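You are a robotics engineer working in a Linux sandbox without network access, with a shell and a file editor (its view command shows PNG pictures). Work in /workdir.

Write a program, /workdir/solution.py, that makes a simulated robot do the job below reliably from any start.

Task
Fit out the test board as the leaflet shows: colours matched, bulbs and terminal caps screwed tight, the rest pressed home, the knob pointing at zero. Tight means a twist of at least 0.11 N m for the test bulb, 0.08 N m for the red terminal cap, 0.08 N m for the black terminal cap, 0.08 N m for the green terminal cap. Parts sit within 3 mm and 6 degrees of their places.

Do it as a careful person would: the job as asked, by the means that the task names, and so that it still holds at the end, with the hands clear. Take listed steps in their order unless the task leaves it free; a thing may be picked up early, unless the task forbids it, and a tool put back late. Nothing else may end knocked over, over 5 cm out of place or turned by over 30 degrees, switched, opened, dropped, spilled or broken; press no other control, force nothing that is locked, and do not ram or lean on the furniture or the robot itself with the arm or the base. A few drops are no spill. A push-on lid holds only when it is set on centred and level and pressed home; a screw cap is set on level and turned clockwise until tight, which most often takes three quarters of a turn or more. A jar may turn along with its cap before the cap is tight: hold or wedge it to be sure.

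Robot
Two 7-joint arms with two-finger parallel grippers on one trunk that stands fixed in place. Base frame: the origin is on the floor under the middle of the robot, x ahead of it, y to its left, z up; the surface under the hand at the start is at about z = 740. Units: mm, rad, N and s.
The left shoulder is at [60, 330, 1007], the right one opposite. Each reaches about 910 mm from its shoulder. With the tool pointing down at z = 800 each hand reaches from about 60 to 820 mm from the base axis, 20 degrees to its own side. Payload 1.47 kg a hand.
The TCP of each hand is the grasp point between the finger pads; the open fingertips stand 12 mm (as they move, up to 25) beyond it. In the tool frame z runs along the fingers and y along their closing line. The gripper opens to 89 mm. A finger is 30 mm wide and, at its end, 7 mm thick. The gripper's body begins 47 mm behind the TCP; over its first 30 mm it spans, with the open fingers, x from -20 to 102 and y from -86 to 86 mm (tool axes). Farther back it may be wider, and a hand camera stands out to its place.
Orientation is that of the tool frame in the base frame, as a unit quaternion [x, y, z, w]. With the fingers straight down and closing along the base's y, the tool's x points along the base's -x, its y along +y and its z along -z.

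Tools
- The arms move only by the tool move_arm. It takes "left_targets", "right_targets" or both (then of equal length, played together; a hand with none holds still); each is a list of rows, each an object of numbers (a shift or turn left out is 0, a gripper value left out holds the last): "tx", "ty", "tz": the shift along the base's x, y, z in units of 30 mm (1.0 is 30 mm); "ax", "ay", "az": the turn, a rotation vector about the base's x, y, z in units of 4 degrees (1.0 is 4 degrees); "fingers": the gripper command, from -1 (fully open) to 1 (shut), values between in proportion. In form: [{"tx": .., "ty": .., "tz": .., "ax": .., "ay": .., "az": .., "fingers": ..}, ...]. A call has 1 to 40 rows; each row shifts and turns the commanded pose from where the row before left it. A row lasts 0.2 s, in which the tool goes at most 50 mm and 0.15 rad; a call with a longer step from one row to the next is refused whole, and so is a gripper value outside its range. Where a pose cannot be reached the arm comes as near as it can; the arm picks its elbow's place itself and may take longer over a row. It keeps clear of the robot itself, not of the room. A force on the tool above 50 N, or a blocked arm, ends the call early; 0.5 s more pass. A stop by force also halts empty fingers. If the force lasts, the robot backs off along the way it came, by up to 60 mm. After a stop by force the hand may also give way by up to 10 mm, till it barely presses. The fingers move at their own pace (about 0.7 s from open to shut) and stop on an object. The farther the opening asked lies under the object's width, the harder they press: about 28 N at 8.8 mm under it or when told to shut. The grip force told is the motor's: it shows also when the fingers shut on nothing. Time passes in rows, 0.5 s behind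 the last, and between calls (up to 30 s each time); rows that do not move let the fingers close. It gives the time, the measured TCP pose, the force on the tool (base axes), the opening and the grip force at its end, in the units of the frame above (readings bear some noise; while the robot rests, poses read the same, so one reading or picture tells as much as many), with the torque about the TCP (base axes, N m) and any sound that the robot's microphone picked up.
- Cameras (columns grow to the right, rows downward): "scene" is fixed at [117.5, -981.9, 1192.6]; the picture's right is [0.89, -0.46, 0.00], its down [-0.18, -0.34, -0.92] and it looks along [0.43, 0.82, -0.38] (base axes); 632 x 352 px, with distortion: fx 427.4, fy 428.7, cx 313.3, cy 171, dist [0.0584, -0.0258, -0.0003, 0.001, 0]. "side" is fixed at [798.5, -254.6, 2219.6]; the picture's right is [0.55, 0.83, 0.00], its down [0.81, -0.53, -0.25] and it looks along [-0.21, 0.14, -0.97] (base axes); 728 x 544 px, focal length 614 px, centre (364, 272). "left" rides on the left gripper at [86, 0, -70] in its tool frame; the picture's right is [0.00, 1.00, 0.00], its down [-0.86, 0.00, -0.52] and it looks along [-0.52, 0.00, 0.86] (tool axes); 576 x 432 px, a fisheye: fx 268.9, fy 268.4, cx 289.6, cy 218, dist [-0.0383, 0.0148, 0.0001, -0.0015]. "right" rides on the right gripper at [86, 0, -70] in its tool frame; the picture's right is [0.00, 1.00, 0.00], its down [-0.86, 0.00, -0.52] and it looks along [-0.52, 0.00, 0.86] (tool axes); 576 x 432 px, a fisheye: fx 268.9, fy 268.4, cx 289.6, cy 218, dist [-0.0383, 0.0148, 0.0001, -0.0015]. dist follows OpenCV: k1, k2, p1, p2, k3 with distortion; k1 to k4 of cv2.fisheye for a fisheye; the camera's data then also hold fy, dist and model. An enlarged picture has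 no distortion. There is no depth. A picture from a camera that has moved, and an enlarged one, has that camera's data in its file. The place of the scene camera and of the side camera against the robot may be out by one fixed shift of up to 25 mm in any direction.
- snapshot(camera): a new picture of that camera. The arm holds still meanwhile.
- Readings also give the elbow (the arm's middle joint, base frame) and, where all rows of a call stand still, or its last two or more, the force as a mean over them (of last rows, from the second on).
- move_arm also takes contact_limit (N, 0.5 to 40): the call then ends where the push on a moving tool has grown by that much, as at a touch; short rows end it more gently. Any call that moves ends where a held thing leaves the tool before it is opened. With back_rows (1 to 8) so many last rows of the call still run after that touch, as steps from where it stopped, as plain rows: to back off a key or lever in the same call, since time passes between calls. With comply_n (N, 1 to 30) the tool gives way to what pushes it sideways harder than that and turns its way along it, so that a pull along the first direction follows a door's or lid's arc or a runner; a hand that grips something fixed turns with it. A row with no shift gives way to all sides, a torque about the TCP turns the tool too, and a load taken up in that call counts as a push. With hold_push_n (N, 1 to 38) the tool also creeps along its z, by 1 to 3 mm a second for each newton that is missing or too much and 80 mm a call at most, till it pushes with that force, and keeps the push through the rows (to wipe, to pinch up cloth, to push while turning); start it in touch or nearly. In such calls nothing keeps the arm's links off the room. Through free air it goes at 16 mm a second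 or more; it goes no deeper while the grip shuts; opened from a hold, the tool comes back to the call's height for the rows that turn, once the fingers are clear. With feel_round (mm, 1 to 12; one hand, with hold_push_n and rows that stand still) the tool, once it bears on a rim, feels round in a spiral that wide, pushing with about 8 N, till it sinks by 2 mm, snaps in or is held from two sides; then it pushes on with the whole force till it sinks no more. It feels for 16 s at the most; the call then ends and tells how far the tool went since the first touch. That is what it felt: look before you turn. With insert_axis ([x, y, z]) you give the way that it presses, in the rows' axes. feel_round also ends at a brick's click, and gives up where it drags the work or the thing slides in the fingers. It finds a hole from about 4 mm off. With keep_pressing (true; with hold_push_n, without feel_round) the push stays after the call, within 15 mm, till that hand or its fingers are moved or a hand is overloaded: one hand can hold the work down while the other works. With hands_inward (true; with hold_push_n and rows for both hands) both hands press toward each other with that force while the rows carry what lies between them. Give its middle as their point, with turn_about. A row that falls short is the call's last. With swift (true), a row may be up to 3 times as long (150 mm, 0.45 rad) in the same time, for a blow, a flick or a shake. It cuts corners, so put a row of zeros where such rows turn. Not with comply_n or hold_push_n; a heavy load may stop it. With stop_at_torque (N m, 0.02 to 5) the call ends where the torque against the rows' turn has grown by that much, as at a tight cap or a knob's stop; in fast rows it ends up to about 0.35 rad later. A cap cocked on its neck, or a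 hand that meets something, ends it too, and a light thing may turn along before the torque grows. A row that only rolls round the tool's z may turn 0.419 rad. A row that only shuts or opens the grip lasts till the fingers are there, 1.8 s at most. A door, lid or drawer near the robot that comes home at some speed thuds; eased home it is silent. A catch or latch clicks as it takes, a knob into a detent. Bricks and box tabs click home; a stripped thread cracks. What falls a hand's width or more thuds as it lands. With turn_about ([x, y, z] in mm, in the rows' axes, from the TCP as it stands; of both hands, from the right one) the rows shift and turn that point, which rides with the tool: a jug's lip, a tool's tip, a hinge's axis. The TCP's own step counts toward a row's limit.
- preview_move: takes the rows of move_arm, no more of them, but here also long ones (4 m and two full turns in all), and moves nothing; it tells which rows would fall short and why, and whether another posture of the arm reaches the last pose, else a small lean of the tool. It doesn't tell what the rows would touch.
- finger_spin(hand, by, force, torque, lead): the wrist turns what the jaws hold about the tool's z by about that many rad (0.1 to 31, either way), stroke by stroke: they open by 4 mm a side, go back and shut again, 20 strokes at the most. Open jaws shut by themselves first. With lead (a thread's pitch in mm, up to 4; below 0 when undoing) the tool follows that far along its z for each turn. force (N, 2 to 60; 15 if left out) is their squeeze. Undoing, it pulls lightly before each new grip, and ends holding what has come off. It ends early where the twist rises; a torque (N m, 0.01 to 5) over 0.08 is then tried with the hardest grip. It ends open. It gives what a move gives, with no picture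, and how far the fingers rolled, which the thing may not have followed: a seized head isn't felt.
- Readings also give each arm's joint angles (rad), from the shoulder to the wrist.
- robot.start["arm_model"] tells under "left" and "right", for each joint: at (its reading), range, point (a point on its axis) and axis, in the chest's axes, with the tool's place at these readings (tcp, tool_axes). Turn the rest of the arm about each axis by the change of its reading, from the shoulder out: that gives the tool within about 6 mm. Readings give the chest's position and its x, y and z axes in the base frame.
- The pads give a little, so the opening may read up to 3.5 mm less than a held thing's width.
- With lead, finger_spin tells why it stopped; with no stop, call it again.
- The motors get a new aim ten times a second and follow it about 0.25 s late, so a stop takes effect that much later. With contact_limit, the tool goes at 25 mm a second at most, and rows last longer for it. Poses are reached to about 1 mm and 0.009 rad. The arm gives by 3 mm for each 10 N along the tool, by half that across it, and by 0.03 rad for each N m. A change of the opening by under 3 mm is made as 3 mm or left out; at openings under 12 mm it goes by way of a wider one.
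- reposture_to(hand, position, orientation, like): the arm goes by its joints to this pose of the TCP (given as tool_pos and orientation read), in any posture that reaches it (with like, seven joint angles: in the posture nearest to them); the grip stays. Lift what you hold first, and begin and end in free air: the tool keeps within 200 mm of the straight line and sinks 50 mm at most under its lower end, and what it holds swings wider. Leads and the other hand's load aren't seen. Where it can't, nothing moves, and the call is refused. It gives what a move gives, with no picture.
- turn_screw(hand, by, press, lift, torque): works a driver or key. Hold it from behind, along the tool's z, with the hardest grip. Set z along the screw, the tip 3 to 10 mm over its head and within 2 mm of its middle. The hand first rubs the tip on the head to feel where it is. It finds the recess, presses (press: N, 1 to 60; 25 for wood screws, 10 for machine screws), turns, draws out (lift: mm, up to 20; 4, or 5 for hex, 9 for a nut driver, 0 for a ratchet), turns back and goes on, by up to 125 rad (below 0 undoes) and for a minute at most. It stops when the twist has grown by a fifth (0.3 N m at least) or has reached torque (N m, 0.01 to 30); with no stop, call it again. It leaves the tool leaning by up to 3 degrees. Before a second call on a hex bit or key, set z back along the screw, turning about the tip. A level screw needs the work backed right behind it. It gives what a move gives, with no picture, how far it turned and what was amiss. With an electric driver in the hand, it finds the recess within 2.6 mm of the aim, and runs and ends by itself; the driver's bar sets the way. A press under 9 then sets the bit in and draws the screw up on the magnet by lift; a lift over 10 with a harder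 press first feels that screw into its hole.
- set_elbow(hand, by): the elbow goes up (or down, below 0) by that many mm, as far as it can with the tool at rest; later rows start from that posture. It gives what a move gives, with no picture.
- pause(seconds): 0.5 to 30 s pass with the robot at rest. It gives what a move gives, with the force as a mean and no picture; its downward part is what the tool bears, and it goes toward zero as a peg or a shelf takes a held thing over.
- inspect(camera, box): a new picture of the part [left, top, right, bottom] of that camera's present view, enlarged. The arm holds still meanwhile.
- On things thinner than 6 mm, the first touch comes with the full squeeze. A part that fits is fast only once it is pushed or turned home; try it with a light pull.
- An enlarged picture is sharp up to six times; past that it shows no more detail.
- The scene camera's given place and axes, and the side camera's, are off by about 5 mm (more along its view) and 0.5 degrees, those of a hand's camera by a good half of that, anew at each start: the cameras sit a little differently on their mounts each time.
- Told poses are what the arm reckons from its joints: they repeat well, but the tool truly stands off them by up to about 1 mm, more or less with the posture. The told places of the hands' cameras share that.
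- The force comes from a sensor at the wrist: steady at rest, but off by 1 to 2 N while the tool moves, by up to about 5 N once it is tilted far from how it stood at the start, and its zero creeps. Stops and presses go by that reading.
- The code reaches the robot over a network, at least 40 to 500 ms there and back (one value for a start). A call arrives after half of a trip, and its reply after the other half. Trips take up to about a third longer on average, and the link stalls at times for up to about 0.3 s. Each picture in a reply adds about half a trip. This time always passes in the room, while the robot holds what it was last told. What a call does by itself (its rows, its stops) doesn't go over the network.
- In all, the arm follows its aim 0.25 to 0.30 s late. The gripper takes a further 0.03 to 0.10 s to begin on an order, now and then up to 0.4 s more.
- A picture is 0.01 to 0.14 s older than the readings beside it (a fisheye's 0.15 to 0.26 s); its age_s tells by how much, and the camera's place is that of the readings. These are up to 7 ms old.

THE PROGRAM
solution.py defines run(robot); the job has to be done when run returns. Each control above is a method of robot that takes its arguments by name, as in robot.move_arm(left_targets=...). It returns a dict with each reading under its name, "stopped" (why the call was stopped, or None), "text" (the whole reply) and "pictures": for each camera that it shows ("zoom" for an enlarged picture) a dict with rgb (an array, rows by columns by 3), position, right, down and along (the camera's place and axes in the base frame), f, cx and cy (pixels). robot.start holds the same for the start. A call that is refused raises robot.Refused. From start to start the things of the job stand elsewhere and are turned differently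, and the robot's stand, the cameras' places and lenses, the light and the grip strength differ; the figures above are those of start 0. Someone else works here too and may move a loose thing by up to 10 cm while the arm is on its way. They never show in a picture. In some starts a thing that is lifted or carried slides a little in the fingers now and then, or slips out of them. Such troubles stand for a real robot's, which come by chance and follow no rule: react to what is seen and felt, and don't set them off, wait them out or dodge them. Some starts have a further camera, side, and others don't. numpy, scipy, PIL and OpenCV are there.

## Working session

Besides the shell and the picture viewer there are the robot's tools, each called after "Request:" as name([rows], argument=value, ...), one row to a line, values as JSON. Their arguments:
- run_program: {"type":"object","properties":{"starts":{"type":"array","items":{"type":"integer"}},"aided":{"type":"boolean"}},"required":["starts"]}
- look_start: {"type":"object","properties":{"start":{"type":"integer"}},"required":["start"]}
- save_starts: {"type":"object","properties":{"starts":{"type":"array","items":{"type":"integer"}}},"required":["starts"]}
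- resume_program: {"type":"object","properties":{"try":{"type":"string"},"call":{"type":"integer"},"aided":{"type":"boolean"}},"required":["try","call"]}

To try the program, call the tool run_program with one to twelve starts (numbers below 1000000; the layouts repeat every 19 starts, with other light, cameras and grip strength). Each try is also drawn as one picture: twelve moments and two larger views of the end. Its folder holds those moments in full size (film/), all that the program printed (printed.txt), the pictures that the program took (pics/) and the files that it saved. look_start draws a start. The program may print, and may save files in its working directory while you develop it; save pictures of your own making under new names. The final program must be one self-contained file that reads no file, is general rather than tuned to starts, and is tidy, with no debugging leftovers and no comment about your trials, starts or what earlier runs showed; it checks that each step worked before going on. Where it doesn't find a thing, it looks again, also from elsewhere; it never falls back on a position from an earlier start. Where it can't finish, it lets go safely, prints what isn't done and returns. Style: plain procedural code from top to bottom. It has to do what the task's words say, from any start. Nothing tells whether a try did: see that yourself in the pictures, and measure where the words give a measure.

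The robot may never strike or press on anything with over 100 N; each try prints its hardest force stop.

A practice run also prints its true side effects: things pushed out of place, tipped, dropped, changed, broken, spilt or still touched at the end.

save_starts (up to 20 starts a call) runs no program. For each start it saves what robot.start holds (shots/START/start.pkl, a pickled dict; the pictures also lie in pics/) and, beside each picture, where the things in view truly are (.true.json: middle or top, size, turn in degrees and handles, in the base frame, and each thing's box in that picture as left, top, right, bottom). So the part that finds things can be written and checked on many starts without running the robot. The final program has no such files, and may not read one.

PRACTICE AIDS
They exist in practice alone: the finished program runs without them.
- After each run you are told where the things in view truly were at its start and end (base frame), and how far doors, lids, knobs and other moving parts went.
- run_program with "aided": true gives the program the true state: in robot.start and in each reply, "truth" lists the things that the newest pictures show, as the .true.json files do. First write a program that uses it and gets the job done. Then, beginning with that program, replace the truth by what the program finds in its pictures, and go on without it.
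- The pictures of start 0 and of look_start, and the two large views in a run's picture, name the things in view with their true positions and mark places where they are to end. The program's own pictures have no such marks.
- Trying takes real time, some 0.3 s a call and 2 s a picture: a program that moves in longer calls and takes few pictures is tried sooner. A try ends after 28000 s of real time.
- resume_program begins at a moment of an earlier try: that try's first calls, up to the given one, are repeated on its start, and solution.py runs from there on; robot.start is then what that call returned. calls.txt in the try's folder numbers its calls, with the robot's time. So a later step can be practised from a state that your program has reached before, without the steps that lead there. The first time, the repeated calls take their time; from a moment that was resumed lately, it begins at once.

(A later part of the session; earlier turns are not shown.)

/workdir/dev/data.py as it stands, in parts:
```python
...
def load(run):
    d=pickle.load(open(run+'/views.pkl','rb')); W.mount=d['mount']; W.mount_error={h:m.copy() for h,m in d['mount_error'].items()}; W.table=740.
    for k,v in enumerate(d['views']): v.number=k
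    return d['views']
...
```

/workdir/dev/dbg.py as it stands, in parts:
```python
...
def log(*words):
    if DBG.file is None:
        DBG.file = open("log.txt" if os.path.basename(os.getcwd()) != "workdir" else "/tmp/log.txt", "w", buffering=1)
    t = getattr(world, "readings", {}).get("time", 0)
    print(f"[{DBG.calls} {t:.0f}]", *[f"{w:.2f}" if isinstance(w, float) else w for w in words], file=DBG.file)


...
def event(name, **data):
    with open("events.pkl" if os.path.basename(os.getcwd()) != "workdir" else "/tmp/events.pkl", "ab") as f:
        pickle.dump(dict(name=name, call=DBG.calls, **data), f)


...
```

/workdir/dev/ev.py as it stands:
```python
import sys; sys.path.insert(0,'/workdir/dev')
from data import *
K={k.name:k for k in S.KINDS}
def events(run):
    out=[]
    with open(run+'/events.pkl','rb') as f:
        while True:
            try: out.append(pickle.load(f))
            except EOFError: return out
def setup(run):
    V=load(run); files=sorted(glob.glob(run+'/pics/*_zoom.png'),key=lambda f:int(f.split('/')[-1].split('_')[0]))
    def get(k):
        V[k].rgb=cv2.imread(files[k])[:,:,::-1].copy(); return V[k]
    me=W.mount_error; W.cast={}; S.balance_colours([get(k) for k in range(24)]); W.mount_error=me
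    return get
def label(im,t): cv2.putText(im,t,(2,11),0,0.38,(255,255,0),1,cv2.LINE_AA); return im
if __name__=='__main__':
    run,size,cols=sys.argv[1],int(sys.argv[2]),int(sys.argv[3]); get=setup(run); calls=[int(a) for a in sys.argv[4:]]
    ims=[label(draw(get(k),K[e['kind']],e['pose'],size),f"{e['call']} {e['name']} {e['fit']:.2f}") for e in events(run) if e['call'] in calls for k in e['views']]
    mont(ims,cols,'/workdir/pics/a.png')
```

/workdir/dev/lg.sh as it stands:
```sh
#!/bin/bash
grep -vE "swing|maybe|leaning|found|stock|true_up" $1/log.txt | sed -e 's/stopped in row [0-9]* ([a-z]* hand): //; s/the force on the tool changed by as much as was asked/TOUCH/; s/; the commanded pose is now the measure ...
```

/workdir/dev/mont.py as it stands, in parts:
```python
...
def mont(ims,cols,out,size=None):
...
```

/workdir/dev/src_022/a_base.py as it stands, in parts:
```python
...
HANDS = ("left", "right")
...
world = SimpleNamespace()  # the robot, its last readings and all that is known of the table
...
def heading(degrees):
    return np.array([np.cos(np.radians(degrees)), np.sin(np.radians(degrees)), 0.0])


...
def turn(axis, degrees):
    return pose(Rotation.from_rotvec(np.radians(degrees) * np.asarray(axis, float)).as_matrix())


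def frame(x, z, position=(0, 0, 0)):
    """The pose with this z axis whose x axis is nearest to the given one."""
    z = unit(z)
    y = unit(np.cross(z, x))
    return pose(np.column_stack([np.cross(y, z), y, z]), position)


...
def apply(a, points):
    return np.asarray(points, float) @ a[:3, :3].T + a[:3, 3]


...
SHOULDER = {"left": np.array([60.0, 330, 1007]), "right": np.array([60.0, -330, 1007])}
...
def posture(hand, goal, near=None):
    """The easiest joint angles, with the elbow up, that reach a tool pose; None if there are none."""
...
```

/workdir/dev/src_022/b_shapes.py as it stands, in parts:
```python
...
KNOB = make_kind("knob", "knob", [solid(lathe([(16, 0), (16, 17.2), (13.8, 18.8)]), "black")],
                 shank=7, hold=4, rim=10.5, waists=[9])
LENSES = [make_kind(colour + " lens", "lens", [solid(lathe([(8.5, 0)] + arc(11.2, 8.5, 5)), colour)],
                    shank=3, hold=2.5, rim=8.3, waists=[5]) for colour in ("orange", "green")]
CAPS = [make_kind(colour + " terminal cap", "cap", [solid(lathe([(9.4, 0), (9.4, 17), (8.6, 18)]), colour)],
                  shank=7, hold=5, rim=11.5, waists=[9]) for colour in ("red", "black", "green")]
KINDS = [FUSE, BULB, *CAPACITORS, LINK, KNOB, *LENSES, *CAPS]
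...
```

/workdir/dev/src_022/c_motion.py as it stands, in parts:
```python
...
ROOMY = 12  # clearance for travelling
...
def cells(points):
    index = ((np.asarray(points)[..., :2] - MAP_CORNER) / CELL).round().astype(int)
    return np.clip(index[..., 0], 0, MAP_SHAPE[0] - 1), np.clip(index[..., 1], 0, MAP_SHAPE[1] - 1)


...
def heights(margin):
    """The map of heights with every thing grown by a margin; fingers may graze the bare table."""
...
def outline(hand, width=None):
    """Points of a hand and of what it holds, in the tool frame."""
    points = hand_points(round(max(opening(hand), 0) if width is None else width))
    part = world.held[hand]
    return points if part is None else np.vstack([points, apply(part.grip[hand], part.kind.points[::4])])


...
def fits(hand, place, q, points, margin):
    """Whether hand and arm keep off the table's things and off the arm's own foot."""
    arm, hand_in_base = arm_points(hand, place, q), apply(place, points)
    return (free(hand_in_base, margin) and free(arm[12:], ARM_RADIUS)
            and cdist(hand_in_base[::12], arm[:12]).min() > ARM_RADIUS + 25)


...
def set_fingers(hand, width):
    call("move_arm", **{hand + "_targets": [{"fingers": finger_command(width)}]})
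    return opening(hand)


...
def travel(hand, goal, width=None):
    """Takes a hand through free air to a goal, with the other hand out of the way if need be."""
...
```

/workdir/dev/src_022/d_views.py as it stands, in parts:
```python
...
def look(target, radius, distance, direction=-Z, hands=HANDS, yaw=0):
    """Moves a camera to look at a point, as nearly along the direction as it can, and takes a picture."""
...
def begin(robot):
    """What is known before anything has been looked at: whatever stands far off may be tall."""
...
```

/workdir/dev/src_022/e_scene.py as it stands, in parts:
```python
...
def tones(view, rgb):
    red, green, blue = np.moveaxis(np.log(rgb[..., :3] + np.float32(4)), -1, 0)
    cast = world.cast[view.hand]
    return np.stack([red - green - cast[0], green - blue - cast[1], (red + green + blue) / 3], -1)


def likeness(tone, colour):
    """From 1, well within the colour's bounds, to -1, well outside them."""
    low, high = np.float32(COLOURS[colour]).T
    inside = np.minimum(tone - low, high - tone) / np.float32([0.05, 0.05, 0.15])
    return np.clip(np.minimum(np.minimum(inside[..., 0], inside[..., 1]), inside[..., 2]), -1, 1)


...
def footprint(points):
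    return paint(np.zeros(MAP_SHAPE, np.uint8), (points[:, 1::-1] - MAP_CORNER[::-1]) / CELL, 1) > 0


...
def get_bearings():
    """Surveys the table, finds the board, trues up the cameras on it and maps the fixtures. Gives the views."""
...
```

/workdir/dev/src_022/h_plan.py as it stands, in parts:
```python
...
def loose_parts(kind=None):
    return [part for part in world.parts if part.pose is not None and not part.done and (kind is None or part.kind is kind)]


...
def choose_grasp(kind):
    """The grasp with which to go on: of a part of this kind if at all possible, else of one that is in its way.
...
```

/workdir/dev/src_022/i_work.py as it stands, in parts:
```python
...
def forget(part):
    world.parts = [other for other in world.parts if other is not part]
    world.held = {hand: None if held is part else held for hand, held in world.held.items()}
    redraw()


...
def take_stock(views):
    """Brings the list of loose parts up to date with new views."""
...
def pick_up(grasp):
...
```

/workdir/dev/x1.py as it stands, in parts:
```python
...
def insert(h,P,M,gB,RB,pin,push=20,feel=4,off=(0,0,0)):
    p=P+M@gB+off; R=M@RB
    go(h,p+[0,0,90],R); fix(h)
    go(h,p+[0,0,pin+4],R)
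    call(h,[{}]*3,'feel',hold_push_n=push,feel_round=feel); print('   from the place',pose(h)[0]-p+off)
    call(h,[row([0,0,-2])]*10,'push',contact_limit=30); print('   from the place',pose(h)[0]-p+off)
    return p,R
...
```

View /workdir/pics/a.png

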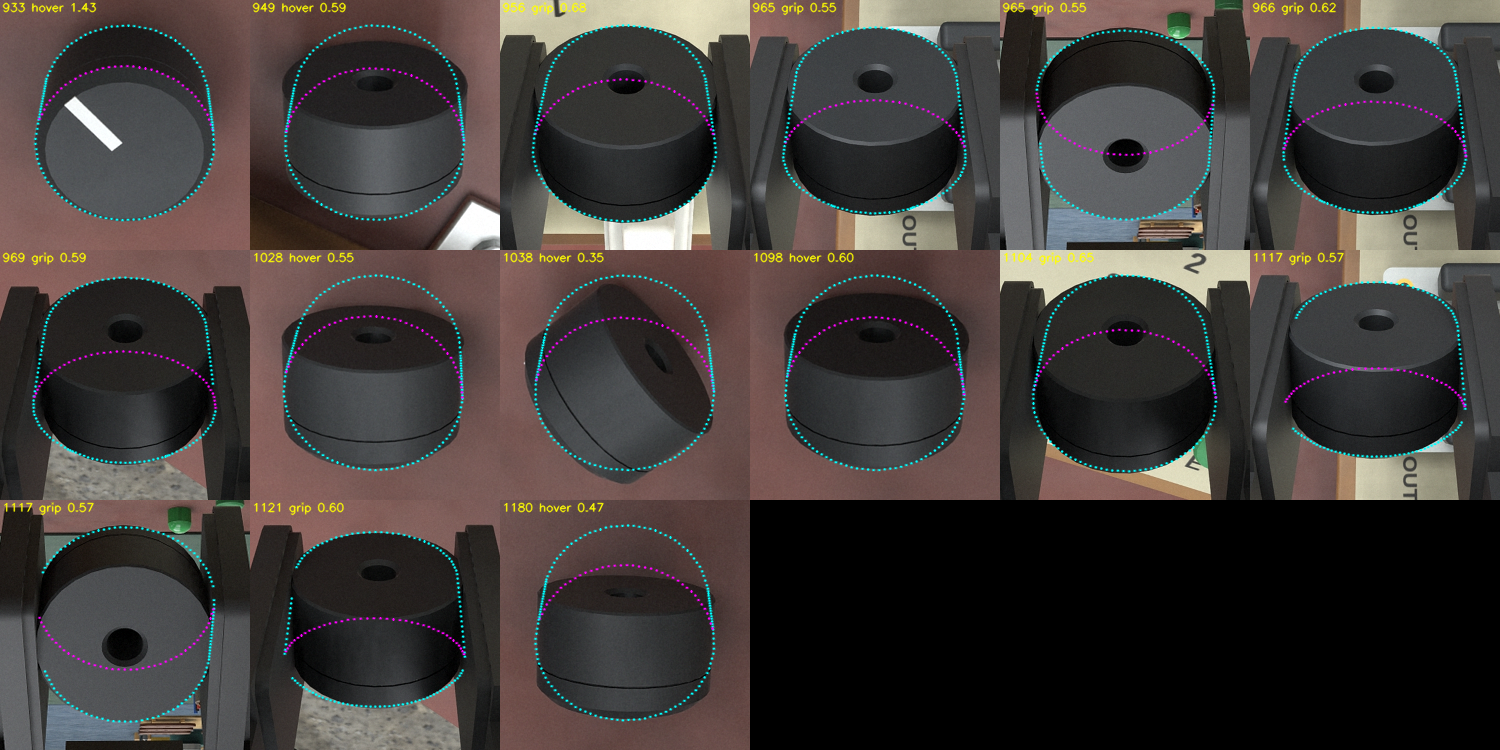

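```bash
cd /workdir && for r in runs/014_* runs/015_* runs/016_* runs/022_*; do echo "$r picks $(grep -c PICK $r/log.txt) slid $(grep -c SLID $r/log.txt) out $(grep -c 'left the tool' $r/log.txt) slipped $(grep -c 'slipped out' $r/log.txt)"; done; for r in runs/014_* runs/015_* runs/016_* runs/022_*; do bash dev/lg.sh $r | grep -B4 "left the tool" | cut -c1-150 | sed "s|^|${r#runs/} |"; done
```

```text
runs/014_start0 picks 18 slid 0 out 0 slipped 0
runs/014_start3 picks 27 slid 0 out 0 slipped 0
runs/014_start5 picks 20 slid 0 out 0 slipped 0
runs/015_start0 picks 14 slid 5 out 0 slipped 0
runs/015_start2 picks 13 slid 15 out 0 slipped 0
runs/015_start5 picks 11 slid 5 out 0 slipped 0
runs/016_start20 picks 28 slid 1 out 0 slipped 0
runs/016_start23 picks 25 slid 4 out 0 slipped 0
runs/016_start25 picks 22 slid 1 out 0 slipped 0
runs/016_start26 picks 21 slid 5 out 0 slipped 0
runs/016_start28 picks 38 slid 1 out 1 slipped 1
runs/016_start29 picks 28 slid 8 out 1 slipped 1
runs/016_start31 picks 30 slid 23 out 2 slipped 2
runs/016_start33 picks 30 slid 2 out 0 slipped 0
runs/022_start45 picks 24 slid 13 out 0 slipped 0
runs/022_start47 picks 25 slid 1 out 0 slipped 0
runs/022_start50 picks 27 slid 3 out 0 slipped 0
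runs/022_start52 picks 31 slid 10 out 3 slipped 3
runs/022_start55 picks 23 slid 4 out 0 slipped 0
runs/022_start56 picks 28 slid 2 out 0 slipped 0
016_start28 [593 1381] SETBACK the link could not be gripped
016_start28 [600 1389] PICK link left carry [819.96 227.61 745.88] cost 37.89 z [ 0.32 0.49 -0.81] w 29.00 47.00
016_start28 [603 1397] hover link fit 1.40 1.51 moved [-0.19 0.01 -0.11] [-0.04 0.04 -0.56]
016_start28 [604 1402] left {cl5} [820.2 229.5 769.7] F [-0.6, 1.0, 0.5] w 46.60 
016_start28 [606 1405] left {} [820.7 229.4 824.7] F [-0.5, 1.0, 0.5] w 0.00 the held thing left the tool
016_start29 [611 1294] seated link 1.11 [-0.47 0.09 -0.16] [ 0.23 -0.36 0.37]
016_start29 [611 1294] PICK knob right carry [ 351.89 -395.03 749.17] cost 27.49 z [-0.1 0.02 -0.99] w 31.96 49.96
016_start29 [613 1299] hover knob fit 1.20 1.35 moved [-0.9 -0.2 -0.03] [ 0.02 0.08 -0.06]
016_start29 [614 1304] right {cl5} [ 352.3 -396.1 768.9] F [0.0, -0.2, -0.9] w 48.80 
016_start29 [616 1307] right {} [ 352.5 -396.1 820.6] F [-0.3, -0.7, -0.6] w 0.00 the held thing left the tool
016_start31 [460 979] left {cl4} [ 409.8 -201.5 783.6] F [-1.0, 0.1, 0.7] w 43.70 TOUCH
016_start31 [462 983] PICK bulb right side [ 420. -186. 759.77] cost 10.20 z [-0.1 -0.17 -0.98] w 26.00 44.00
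016_start31 [467 992] hover bulb fit 1.12 0.72 moved [ 1.29 -1.86 -0.44] [ 0.31 -0.24 -8.17]
016_start31 [468 998] right {cl5} [ 440.9 -162.6 770.3] F [0.7, -0.6, 0.6] w 44.10 
016_start31 [470 1002] right {} [ 440.1 -162.6 821.7] F [0.7, -0.9, 0.3] w 0.00 the held thing left the tool
016_start31 --
016_start31 [525 1186] left {cl4} [ 411.4 -201.5 783.8] F [-1.7, 1.6, 5.1] w 44.10 
016_start31 [527 1189] PICK bulb right side [ 420. -186. 759.76] cost 10.20 z [-0.1 -0.17 -0.98] w 26.00 44.00
016_start31 [531 1198] hover bulb fit 1.16 0.73 moved [-0.42 0.35 -0.38] [ 0.3 -0.23 -1.49]
016_start31 [532 1204] right {cl5} [ 436.1 -157.5 770. ] F [1.1, -0.3, 1.1] w 44.80 
016_start31 [534 1208] right {} [ 436.1 -157.3 815.5] F [0.8, -0.4, 0.6] w 0.00 the held thing left the tool
022_start52 [95 178] PASS black capacitor left axial
022_start52 [99 181] pins [-1.01 0.26] -32 0
022_start52 [99 181] grip black capacitor left 2 fit 0.35 foot moved [-17.9 -0.33 -3.05] turned [ 0.33 -11.89 0.12] SLID
022_start52 [100 187] right {cl5} [430.1 -10.5 931.7] F [-0.4, 0.3, 1.4] w 42.80 
022_start52 [102 189] left {} [429.7 34.6 948.4] F [-0.2, -0.1, 0.1] w 44.80 the held thing left the tool
022_start52 --
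022_start52 [817 1481] PICK link left side [394.4 420.55 745.56] cost 13.56 z [ 0. -0. -1.] w 29.00 47.00
022_start52 [819 1486] hover link fit 1.33 1.55 moved [ 0.7 0.05 -0.03] [-0.13 0.07 -0. ]
022_start52 [820 1491] left {cl5} [391.4 409.9 765.7] F [0.1, -0.4, 0.3] w 48.80 
022_start52 [822 1494] PASS link left side
022_start52 [824 1499] > reposture_to left {} [411.9 369.2 833.9] F [0.7, -1.5, 1.1] w 0.00 stopped (left hand): the held thing left the tool
022_start52 --
022_start52 [931 1671] PICK knob right axial [ 561.68 -407.13 748.96] cost 0.04 z [ 0. -0. -1.] w 31.96 49.96
022_start52 [933 1676] hover knob fit 1.31 1.43 moved [-0.22 0.51 0.02] [ 0.09 0.21 -0.01]
022_start52 [934 1680] right {cl5} [ 561. -407.3 768.2] F [0.4, -0.6, 0.2] w 48.80 
022_start52 [936 1684] SET knob right [ 517.09 -148.32 776.21] cost 0.22
022_start52 [939 1690] > reposture_to right {} [ 550.7 -250.3 864.1] F [-0.6, 1.3, -1.5] w 0.00 heard: thud | stopped (right hand): the held thing left the tool
```

```bash
cd /workdir && for r in runs/014_* runs/015_* runs/016_* runs/022_*; do grep SLID $r/log.txt | cut -c1-150 | sed "s|^|${r#runs/} |"; done
```

```text
015_start0 [191 429]   grip yellow capacitor right 1 fit 1.01 foot moved [ 4.43  0.27 -2.35] turned [-0.39  4.46 -0.04] SLID
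015_start0 [364 765]   grip orange lens right 1 fit 1.57 foot moved [-1.83 -0.02  1.77] turned [ 0.08 -0.28 -0.08] SLID
015_start0 [380 793]   grip orange lens right 1 fit 0.86 foot moved [-3.35 -0.1  -1.32] turned [-0.06 -1.77  0.03] SLID
015_start0 [470 1010]   grip orange lens right 1 fit 1.36 foot moved [-2.22 -0.17  1.24] turned [-0.07  2.6   0.02] SLID
015_start0 [494 1067]   grip orange lens right 1 fit 1.69 foot moved [-1.8  -0.17  0.84] turned [-0.15  0.88  0.13] SLID
015_start2 [225 434]   grip yellow capacitor right 1 fit 0.98 foot moved [ 4.61  0.04 -0.31] turned [0.01 5.32 0.  ] SLID
015_start2 [248 483]   grip yellow capacitor right 1 fit 0.94 foot moved [ 2.64 -0.24 -1.87] turned [ 0.39  3.08 -0.07] SLID
015_start2 [254 491]   grip yellow capacitor right 2 fit 1.05 foot moved [2.82 0.51 0.45] turned [-0.56  4.21  0.37] SLID
015_start2 [271 533]   grip yellow capacitor right 1 fit 0.75 foot moved [ 2.07 -0.05 -1.06] turned [ 0.14  2.51 -0.08] SLID
015_start2 [277 541]   grip yellow capacitor right 2 fit 1.12 foot moved [ 1.87 -0.02 -0.03] turned [0.1  3.17 1.62] SLID
015_start2 [324 633]   grip yellow capacitor right 1 fit 1.01 foot moved [ 4.09  0.13 -1.13] turned [-0.18  4.1  -0.17] SLID
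015_start2 [350 687]   grip yellow capacitor right 1 fit 0.98 foot moved [ 4.55 -0.03 -1.83] turned [ 0.46  4.91 -0.14] SLID
015_start2 [375 739]   grip yellow capacitor right 1 fit 0.85 foot moved [ 2.98 -0.24 -1.32] turned [ 0.26  3.6  -0.16] SLID
015_start2 [381 748]   grip yellow capacitor right 2 fit 1.02 foot moved [ 2.16  0.18 -0.15] turned [0.14 3.68 0.92] SLID
015_start2 [426 838]   grip yellow capacitor right 1 fit 0.93 foot moved [ 2.26  0.   -1.73] turned [0.02 2.56 0.09] SLID
015_start2 [433 848]   grip yellow capacitor right 2 fit 1.06 foot moved [2.31 1.28 1.4 ] turned [-1.72  4.65 -1.94] SLID
015_start2 [451 891]   grip yellow capacitor right 1 fit 0.96 foot moved [ 3.43 -1.69 -0.97] turned [ 1.46  3.05 -0.28] SLID
015_start2 [474 940]   grip yellow capacitor right 1 fit 0.78 foot moved [ 2.62  0.04 -1.43] turned [ 0.21  3.3  -0.12] SLID
015_start2 [480 948]   grip yellow capacitor right 2 fit 1.08 foot moved [ 2.79  0.01 -0.15] turned [-0.45  4.03 -0.8 ] SLID
015_start2 [681 1284]   grip green lens left 1 fit 1.23 foot moved [ 11.     0.24 -13.37] turned [-0.06  6.4   0.09] SLID
015_start5 [227 398]   grip yellow capacitor right 1 fit 1.01 foot moved [ 2.75 -0.15 -1.35] turned [ 0.03  3.19 -0.04] SLID
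015_start5 [233 405]   grip yellow capacitor right 2 fit 0.86 foot moved [4.63 0.56 1.75] turned [-0.7   8.07 -0.13] SLID
015_start5 [362 605]   grip knob right 1 fit 1.12 foot moved [-0.03  0.43  2.97] turned [-0.1  -1.23 -0.01] SLID
015_start5 [441 716]   grip green lens right 1 fit 1.41 foot moved [-2.36  0.65  1.35] turned [ 0.02 -0.35 -0.18] SLID
015_start5 [456 735]   grip green lens right 1 fit 1.19 foot moved [-4.53 -0.32  1.75] turned [-0.03 -2.47  0.05] SLID
016_start20 [175 339]   grip bulb left 1 fit 0.81 foot moved [-0.63  0.32  2.87] turned [-0.11 -1.1   0.01] SLID
016_start23 [207 375]   grip bulb left 1 fit 0.63 foot moved [-2.    0.35  0.49] turned [-0.27 -1.63 -0.08] SLID
016_start23 [225 481]   grip bulb left 1 fit 0.72 foot moved [-0.87 -0.11  1.86] turned [ 0.03 -0.61 -0.05] SLID
016_start23 [229 490]   grip bulb left 1 fit 0.76 foot moved [-6.27  4.01  9.31] turned [ -2.21 -10.69   0.66] SLID
016_start23 [615 1252]   grip link left 2 fit 0.88 foot moved [ 1.89  0.52 -0.49] turned [-0.22  0.37 -0.06] SLID
016_start25 [218 468]   grip bulb right 1 fit 0.62 foot moved [-2.18  0.04  0.21] turned [-0.14 -1.94 -0.04] SLID
016_start26 [191 490]   grip bulb left 1 fit 0.75 foot moved [-1.81  0.39  3.4 ] turned [-0.13 -2.55  0.17] SLID
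016_start26 [198 506]   grip bulb left 1 fit 0.82 foot moved [ 1.44 -0.37 -2.19] turned [ 0.12  2.38 -0.16] SLID
016_start26 [205 517]   grip bulb left 1 fit 0.81 foot moved [-1.71  0.18  2.64] turned [-0.06 -2.71  0.02] SLID
016_start26 [220 544]   grip bulb left 1 fit 0.58 foot moved [-0.98  0.22  1.93] turned [-0.22 -1.88  0.14] SLID
016_start26 [728 1537]   grip link left 1 fit 1.34 foot moved [0.12 0.04 6.17] turned [0.12 1.1  0.05] SLID
016_start28 [131 272]   grip fuse right 1 fit 0.96 foot moved [ 0.29 -0.62 -2.7 ] turned [ 2.77 -0.34 -0.51] SLID
016_start29 [84 172]   grip fuse right 2 fit 0.79 foot moved [ 1.4   0.77 -1.62] turned [-0.03  1.27  0.19] SLID
016_start29 [198 460]   grip bulb left 1 fit 0.95 foot moved [-6.04  2.3  13.19] turned [ -1.15 -12.65   1.94] SLID
016_start29 [221 508]   grip bulb right 1 fit 0.82 foot moved [-1.54  1.95  0.38] turned [-0.61 -1.    0.2 ] SLID
016_start29 [325 789]   grip blue capacitor left 2 fit 0.77 foot moved [ 0.69  0.04 -3.14] turned [-2.31  1.55 -0.96] SLID
016_start29 [516 1134]   grip link right 2 fit 0.85 foot moved [ 1.6   0.11 -2.81] turned [ 0.15  0.85 -0.08] SLID
016_start29 [587 1258]   grip link left 1 fit 0.84 foot moved [-2.8   0.01  2.7 ] turned [ 0.   -1.7  -0.08] SLID
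016_start29 [724 1505]   grip red terminal cap left 1 fit 1.07 foot moved [-0.59  0.09 -2.49] turned [-0.01 -3.78 -0.02] SLID
016_start29 [737 1531]   grip red terminal cap left 1 fit 0.92 foot moved [-1.19  0.25  2.23] turned [ 0.11  2.39 -0.04] SLID
016_start31 [93 205]   grip fuse left 1 fit 0.87 foot moved [-0.32 -2.13  5.18] turned [ 0.97 -0.18  0.18] SLID
016_start31 [164 353]   grip fuse left 2 fit 1.00 foot moved [-2.39  0.42  0.53] turned [-0.26 -3.01  0.14] SLID
016_start31 [226 488]   grip fuse left 2 fit 1.00 foot moved [-1.28 -0.44  2.5 ] turned [ 0.45 -1.05  0.04] SLID
016_start31 [250 540]   grip fuse left 2 fit 0.83 foot moved [ 1.67 -0.16 -2.53] turned [ 0.15  1.36 -0.05] SLID
016_start31 [302 656]   grip fuse right 1 fit 1.28 foot moved [-0.36  1.1  -4.77] turned [ 0.46 -0.19 -0.18] SLID
016_start31 [357 769]   grip fuse left 2 fit 0.83 foot moved [ 1.55 -0.27 -2.78] turned [-0.06  3.56  0.24] SLID
016_start31 [383 828]   grip fuse right 1 fit 1.13 foot moved [-4.09  0.38 -2.95] turned [ 0.55 -6.23 -0.36] SLID
016_start31 [409 883]   grip fuse right 1 fit 0.94 foot moved [-3.12  0.54 -4.26] turned [ 0.47 -5.9   0.08] SLID
016_start31 [415 892]   grip fuse right 2 fit 1.10 foot moved [ 2.44 -0.76  4.07] turned [ 0.1   4.48 -0.02] SLID
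016_start31 [444 950]   grip bulb left 1 fit 1.02 foot moved [ 0.18 -0.96  7.62] turned [ 0.49  0.58 -0.22] SLID
016_start31 [457 972]   grip bulb left 1 fit 1.20 foot moved [1.32 0.96 5.52] turned [-0.6   6.42 -0.49] SLID
016_start31 [488 1036]   grip bulb right 2 fit 0.86 foot moved [-3.39 -0.62 10.78] turned [ -0.24 -11.04   1.21] SLID
016_start31 [496 1053]   grip bulb left 1 fit 0.64 foot moved [ 5.93 -0.73 -0.78] turned [ 0.36  5.65 -0.04] SLID
016_start31 [504 1066]   grip bulb left 1 fit 0.61 foot moved [-1.8  -0.13  1.37] turned [ 0.12 -1.8   0.02] SLID
016_start31 [519 1168]   grip bulb left 1 fit 0.98 foot moved [-0.19  2.86  0.67] turned [-0.76  0.05 -2.71] SLID
016_start31 [552 1242]   grip bulb right 2 fit 0.71 foot moved [ 1.6  -1.42  3.23] turned [ 0.14 -0.31  0.52] SLID
016_start31 [558 1255]   grip bulb left 2 fit 0.70 foot moved [ 1.19 -0.44 -2.12] turned [ 0.24  0.02 -0.05] SLID
016_start31 [855 1935]   grip blue capacitor left 2 fit 0.91 foot moved [ 2.1  -0.32 -1.55] turned [0.04 0.56 0.32] SLID
016_start31 [941 2112]   grip link left 2 fit 0.94 foot moved [ 2.79 -0.53 -1.19] turned [ 0.14 -1.61 -0.36] SLID
016_start31 [1094 2432]   grip link left 1 fit 0.80 foot moved [-0.12 -2.   -0.16] turned [0.81 0.27 0.17] SLID
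016_start31 [1180 2597]   grip knob right 1 fit 0.90 foot moved [-0.53  0.3   5.17] turned [ 0.05 -0.3  -0.07] SLID
016_start31 [1190 2613]   grip knob right 1 fit 0.98 foot moved [-1.64  0.52  1.65] turned [-0.42 -0.89 -0.2 ] SLID
016_start31 [1297 2806]   grip red terminal cap right 1 fit 0.98 foot moved [-1.73  0.66  1.4 ] turned [-0.15  0.52 -0.08] SLID
016_start33 [267 566]   grip bulb right 1 fit 0.62 foot moved [-2.55  0.29  0.39] turned [ 0.05 -2.19  0.09] SLID
016_start33 [565 1120]   grip red capacitor left 1 fit 0.77 foot moved [-14.78  -0.33  -7.54] turned [  0.63 -17.05   0.34] SLID
022_start45 [82 148]   grip fuse right 2 fit 0.80 foot moved [ 1.97  0.26 -1.87] turned [0.07 1.67 0.34] SLID
022_start45 [137 244]   grip fuse left 2 fit 0.71 foot moved [ 1.97  0.14 -2.21] turned [ 0.3  -0.78 -0.34] SLID
022_start45 [173 312]   grip bulb left 1 fit 0.95 foot moved [-1.61 -1.    0.92] turned [ 0.98 -1.64  0.19] SLID
022_start45 [198 425]   grip bulb left 1 fit 0.79 foot moved [-3.37 -0.06  5.98] turned [ 0.07 -5.16  0.04] SLID
022_start45 [202 434]   grip bulb left 1 fit 0.86 foot moved [ 2.    0.01 -2.57] turned [-0.1   2.48 -0.08] SLID
022_start45 [235 488]   grip bulb left 1 fit 0.68 foot moved [-1.96  0.14  0.78] turned [-0.09 -1.82 -0.04] SLID
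022_start45 [364 786]   grip blue capacitor right 2 fit 0.84 foot moved [ 1.62  0.47 -1.7 ] turned [2.13 0.81 0.14] SLID
022_start45 [456 958]   grip link right 2 fit 0.90 foot moved [ 2.05  0.22 -1.08] turned [ 0.06 -0.23  0.27] SLID
022_start45 [496 1018]   grip link left 2 fit 0.78 foot moved [ 2.89 -0.25 -1.03] turned [-0.13 -2.54 -0.24] SLID
022_start45 [539 1088]   grip link left 2 fit 0.78 foot moved [ 2.3  -0.29 -0.07] turned [-0.06 -3.01 -0.05] SLID
022_start45 [557 1132]   grip link right 1 fit 0.52 foot moved [-6.26  0.5   7.16] turned [ -0.46 -11.5    0.05] SLID
022_start45 [563 1140]   grip link right 2 fit 0.83 foot moved [ 7.38  0.3  -7.27] turned [-0.25 14.59 -0.03] SLID
022_start45 [617 1230]   grip link right 2 fit 0.94 foot moved [ 1.95  0.2  -0.99] turned [ 0.04 -0.18  0.35] SLID
022_start47 [817 1639]   grip black terminal cap right 1 fit 0.94 foot moved [-1.96 -0.06  2.14] turned [-0.45  0.36 -0.04] SLID
022_start50 [136 250]   grip fuse left 2 fit 0.86 foot moved [ 1.34  0.17 -1.75] turned [ 0.1   0.75 -0.04] SLID
022_start50 [209 374]   grip bulb left 1 fit 0.52 foot moved [-1.97 -0.15  0.52] turned [ 0.3  -1.62  0.13] SLID
022_start50 [262 542]   grip bulb left 1 fit 0.64 foot moved [-2.3   0.11  0.9 ] turned [ 0.18 -1.93  0.08] SLID
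022_start52 [91 168]   grip black capacitor left 2 fit 0.40 foot moved [-15.91   0.17  -1.44] turned [ -0.27 -27.82  -0.23] SLID
022_start52 [99 181]   grip black capacitor left 2 fit 0.35 foot moved [-17.9   -0.33  -3.05] turned [  0.33 -11.89   0.12] SLID
022_start52 [198 352]   grip fuse right 1 fit 1.35 foot moved [-1.17  0.37  3.58] turned [-0.38 -1.88 -0.03] SLID
022_start52 [304 526]   grip bulb right 1 fit 0.64 foot moved [-2.09 -0.08  0.16] turned [-0.04 -1.82 -0.02] SLID
022_start52 [650 1220]   grip blue capacitor right 2 fit 1.01 foot moved [ 1.64 -0.21 -1.27] turned [ 0.    5.44 -0.27] SLID
022_start52 [739 1363]   grip link right 2 fit 0.86 foot moved [ 2.6  -0.16 -1.35] turned [-0.06 -0.26  0.52] SLID
022_start52 [956 1719]   grip knob right 1 fit 0.68 foot moved [-0.9  -0.06 -4.15] turned [ 0.13 -5.5   0.01] SLID
022_start52 [965 1735]   grip knob right 2 fit 0.55 foot moved [ 5.56 -0.04 -4.44] turned [ 0.04 11.41 -0.09] SLID
022_start52 [1104 1936]   grip knob right 1 fit 0.65 foot moved [-0.91 -0.12 -4.65] turned [ 0.12 -5.64  0.03] SLID
022_start52 [1117 1969]   grip knob right 2 fit 0.57 foot moved [ 5.88 -0.18 -5.23] turned [ 0.09 19.68 -0.27] SLID
022_start55 [82 158]   grip fuse left 2 fit 0.81 foot moved [ 0.74  0.28 -1.85] turned [-0.12  0.86  0.05] SLID
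022_start55 [131 255]   grip fuse left 2 fit 0.79 foot moved [ 1.02  0.56 -2.19] turned [0.03 0.9  0.21] SLID
022_start55 [476 995]   grip link left 2 fit 0.87 foot moved [ 1.78 -0.   -1.26] turned [-0.17  0.33  0.38] SLID
022_start55 [810 1693]   grip green terminal cap right 1 fit 1.12 foot moved [-1.74  0.13  0.73] turned [-0.09 -6.4  -0.1 ] SLID
022_start56 [185 325]   grip bulb left 1 fit 0.94 foot moved [-4.79 -0.11  0.19] turned [ 0.07 -4.42 -0.  ] SLID
022_start56 [214 444]   grip bulb left 1 fit 0.95 foot moved [-7.14 -0.01 -0.28] turned [ 0.26 -6.58  0.07] SLID
```

```bash
cd /workdir && python3 - <<'E'
import sys; sys.path.insert(0,'dev')
from ev import *
ims=[]
for run,calls in (('runs/022_start52',(108,944)),('runs/022_start56',(12,)),('runs/022_start47',(12,))):
    get=setup(run); V=load(run)
    for c in calls:
        v=get(min(V,key=lambda v:abs(v.call-c)).number) if c>20 else get(27)
        t=S.tones(v,v.rgb); row=[v.rgb]
        for col in ('white','black','yellow','orange'):
            l=S.likeness(t,col); row.append(np.uint8(np.dstack([127+127*l]*3)))
        ims+=[label(cv2.resize(a,(380,380)),n) for a,n in zip(row,(str(v.call),'white','black','yellow','orange'))]
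mont(ims,5,'pics/a.png')
E
```

```text
(no output)
```

View /workdir/pics/a.png

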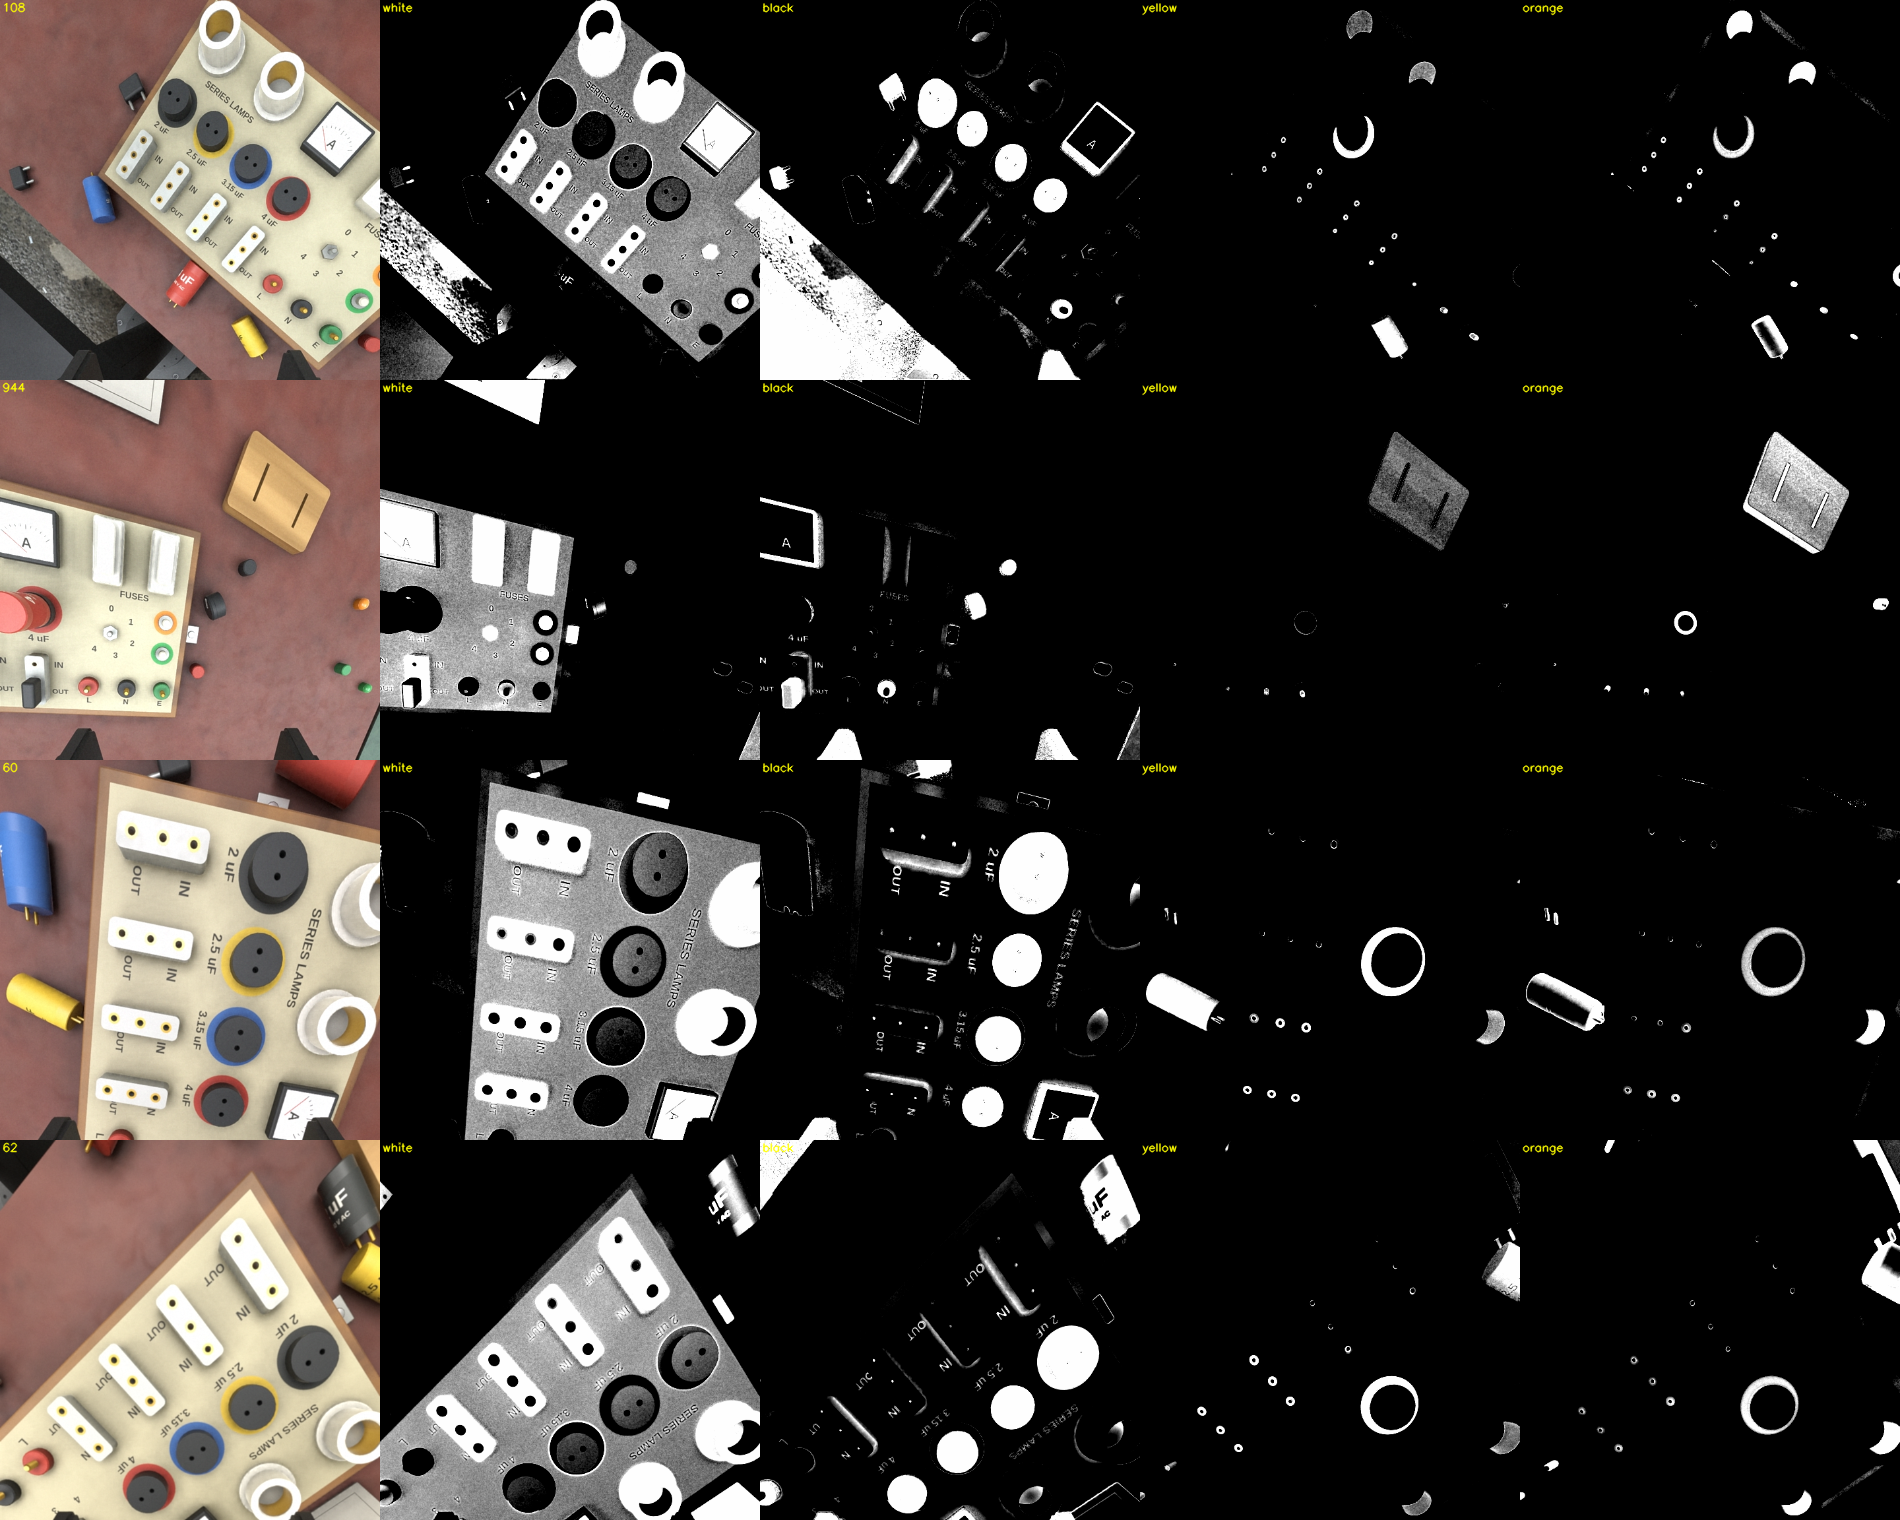

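```bash
cd /workdir && cat dev/build.py && cat > dev/e5.py <<'E'
def job(robot):
    begin(robot)
    take_stock(get_bearings())
    rng = np.random.default_rng(int(abs(world.board[0, 3] * 1000)))
    order = [KNOB, *LENSES, *CAPS] + [KINDS[k] for k in rng.permutation(7)]
    for kind in order:
        try:
            if not loose_parts(kind):
                continue
            grasp = choose_grasp(kind)
            if grasp is None or grasp.use == "drag":
                continue
            pick_up(grasp)
            hand, part = grasp.hand, grasp.part
            on_board = rng.random() < (0.4 if part.kind.small else 0.75)
            for _ in range(30):
                if on_board:
                    spot = apply(world.board, [rng.uniform(-80, 80), rng.uniform(-160, 160), 0])
                else:
                    spot = np.r_[rng.uniform(420, 700), rng.uniform(-450, 450), world.table]
                    if heights(40)[cells(spot)] > world.table + 41 or not footprint(world.table_top + 0)[cells(spot * [1, 1.25, 1])]:
                        continue
                place = frame(spot - SHOULDER[hand], -Z, spot + rng.uniform(85, 120) * Z) @ turn(heading(rng.uniform(0, 360)), rng.uniform(10, 65))
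                q = posture(hand, place)
                if q is not None and fits(hand, place, q, outline(hand), ROOMY):
                    break
            travel(hand, place)
            world.sounds = []
            set_fingers(hand, 80)
            forget(part)
            views = [v for v in (look(spot * [1, 1, 0] + world.table * Z, 190, 330, lean - Z) for lean in (0.25 * Y, -0.25 * Y, -0.25 * X)) if v is not None]
            log("DROP", part.kind.name, spot, on_board, world.sounds)
            event("drop", kind=part.kind.name, views=[v.number for v in views], spot=spot, known=[(p.kind.name, p.pose) for p in world.parts],
                  truth=world.readings.get("truth"), board=world.board, table=world.table, table_top=world.table_top, clutter=world.clutter, racks=world.racks)
        except Setback as setback:
            log("SETBACK", setback)
            for hand in HANDS:
                if world.held[hand] is not None:
                    set_fingers(hand, 80)
                    forget(world.held[hand])
E
python3 dev/build.py dev/e5.py
```

```text
import sys,glob,re
final='final' in sys.argv
s=''.join(open(f).read() for f in sorted(glob.glob('/workdir/dev/src/*.py')))
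if final: s=''.join(l for l in s.splitlines(True) if '#DBG' not in l)
else:
    for a in sys.argv[1:]: s+='\n\n'+open(a).read()
    s+=open('/workdir/dev/dbg.py').read()
open('/workdir/solution.py','w').write(s)
compile(s,'solution.py','exec'); print(len(s.splitlines()),'lines')
2125 lines
```

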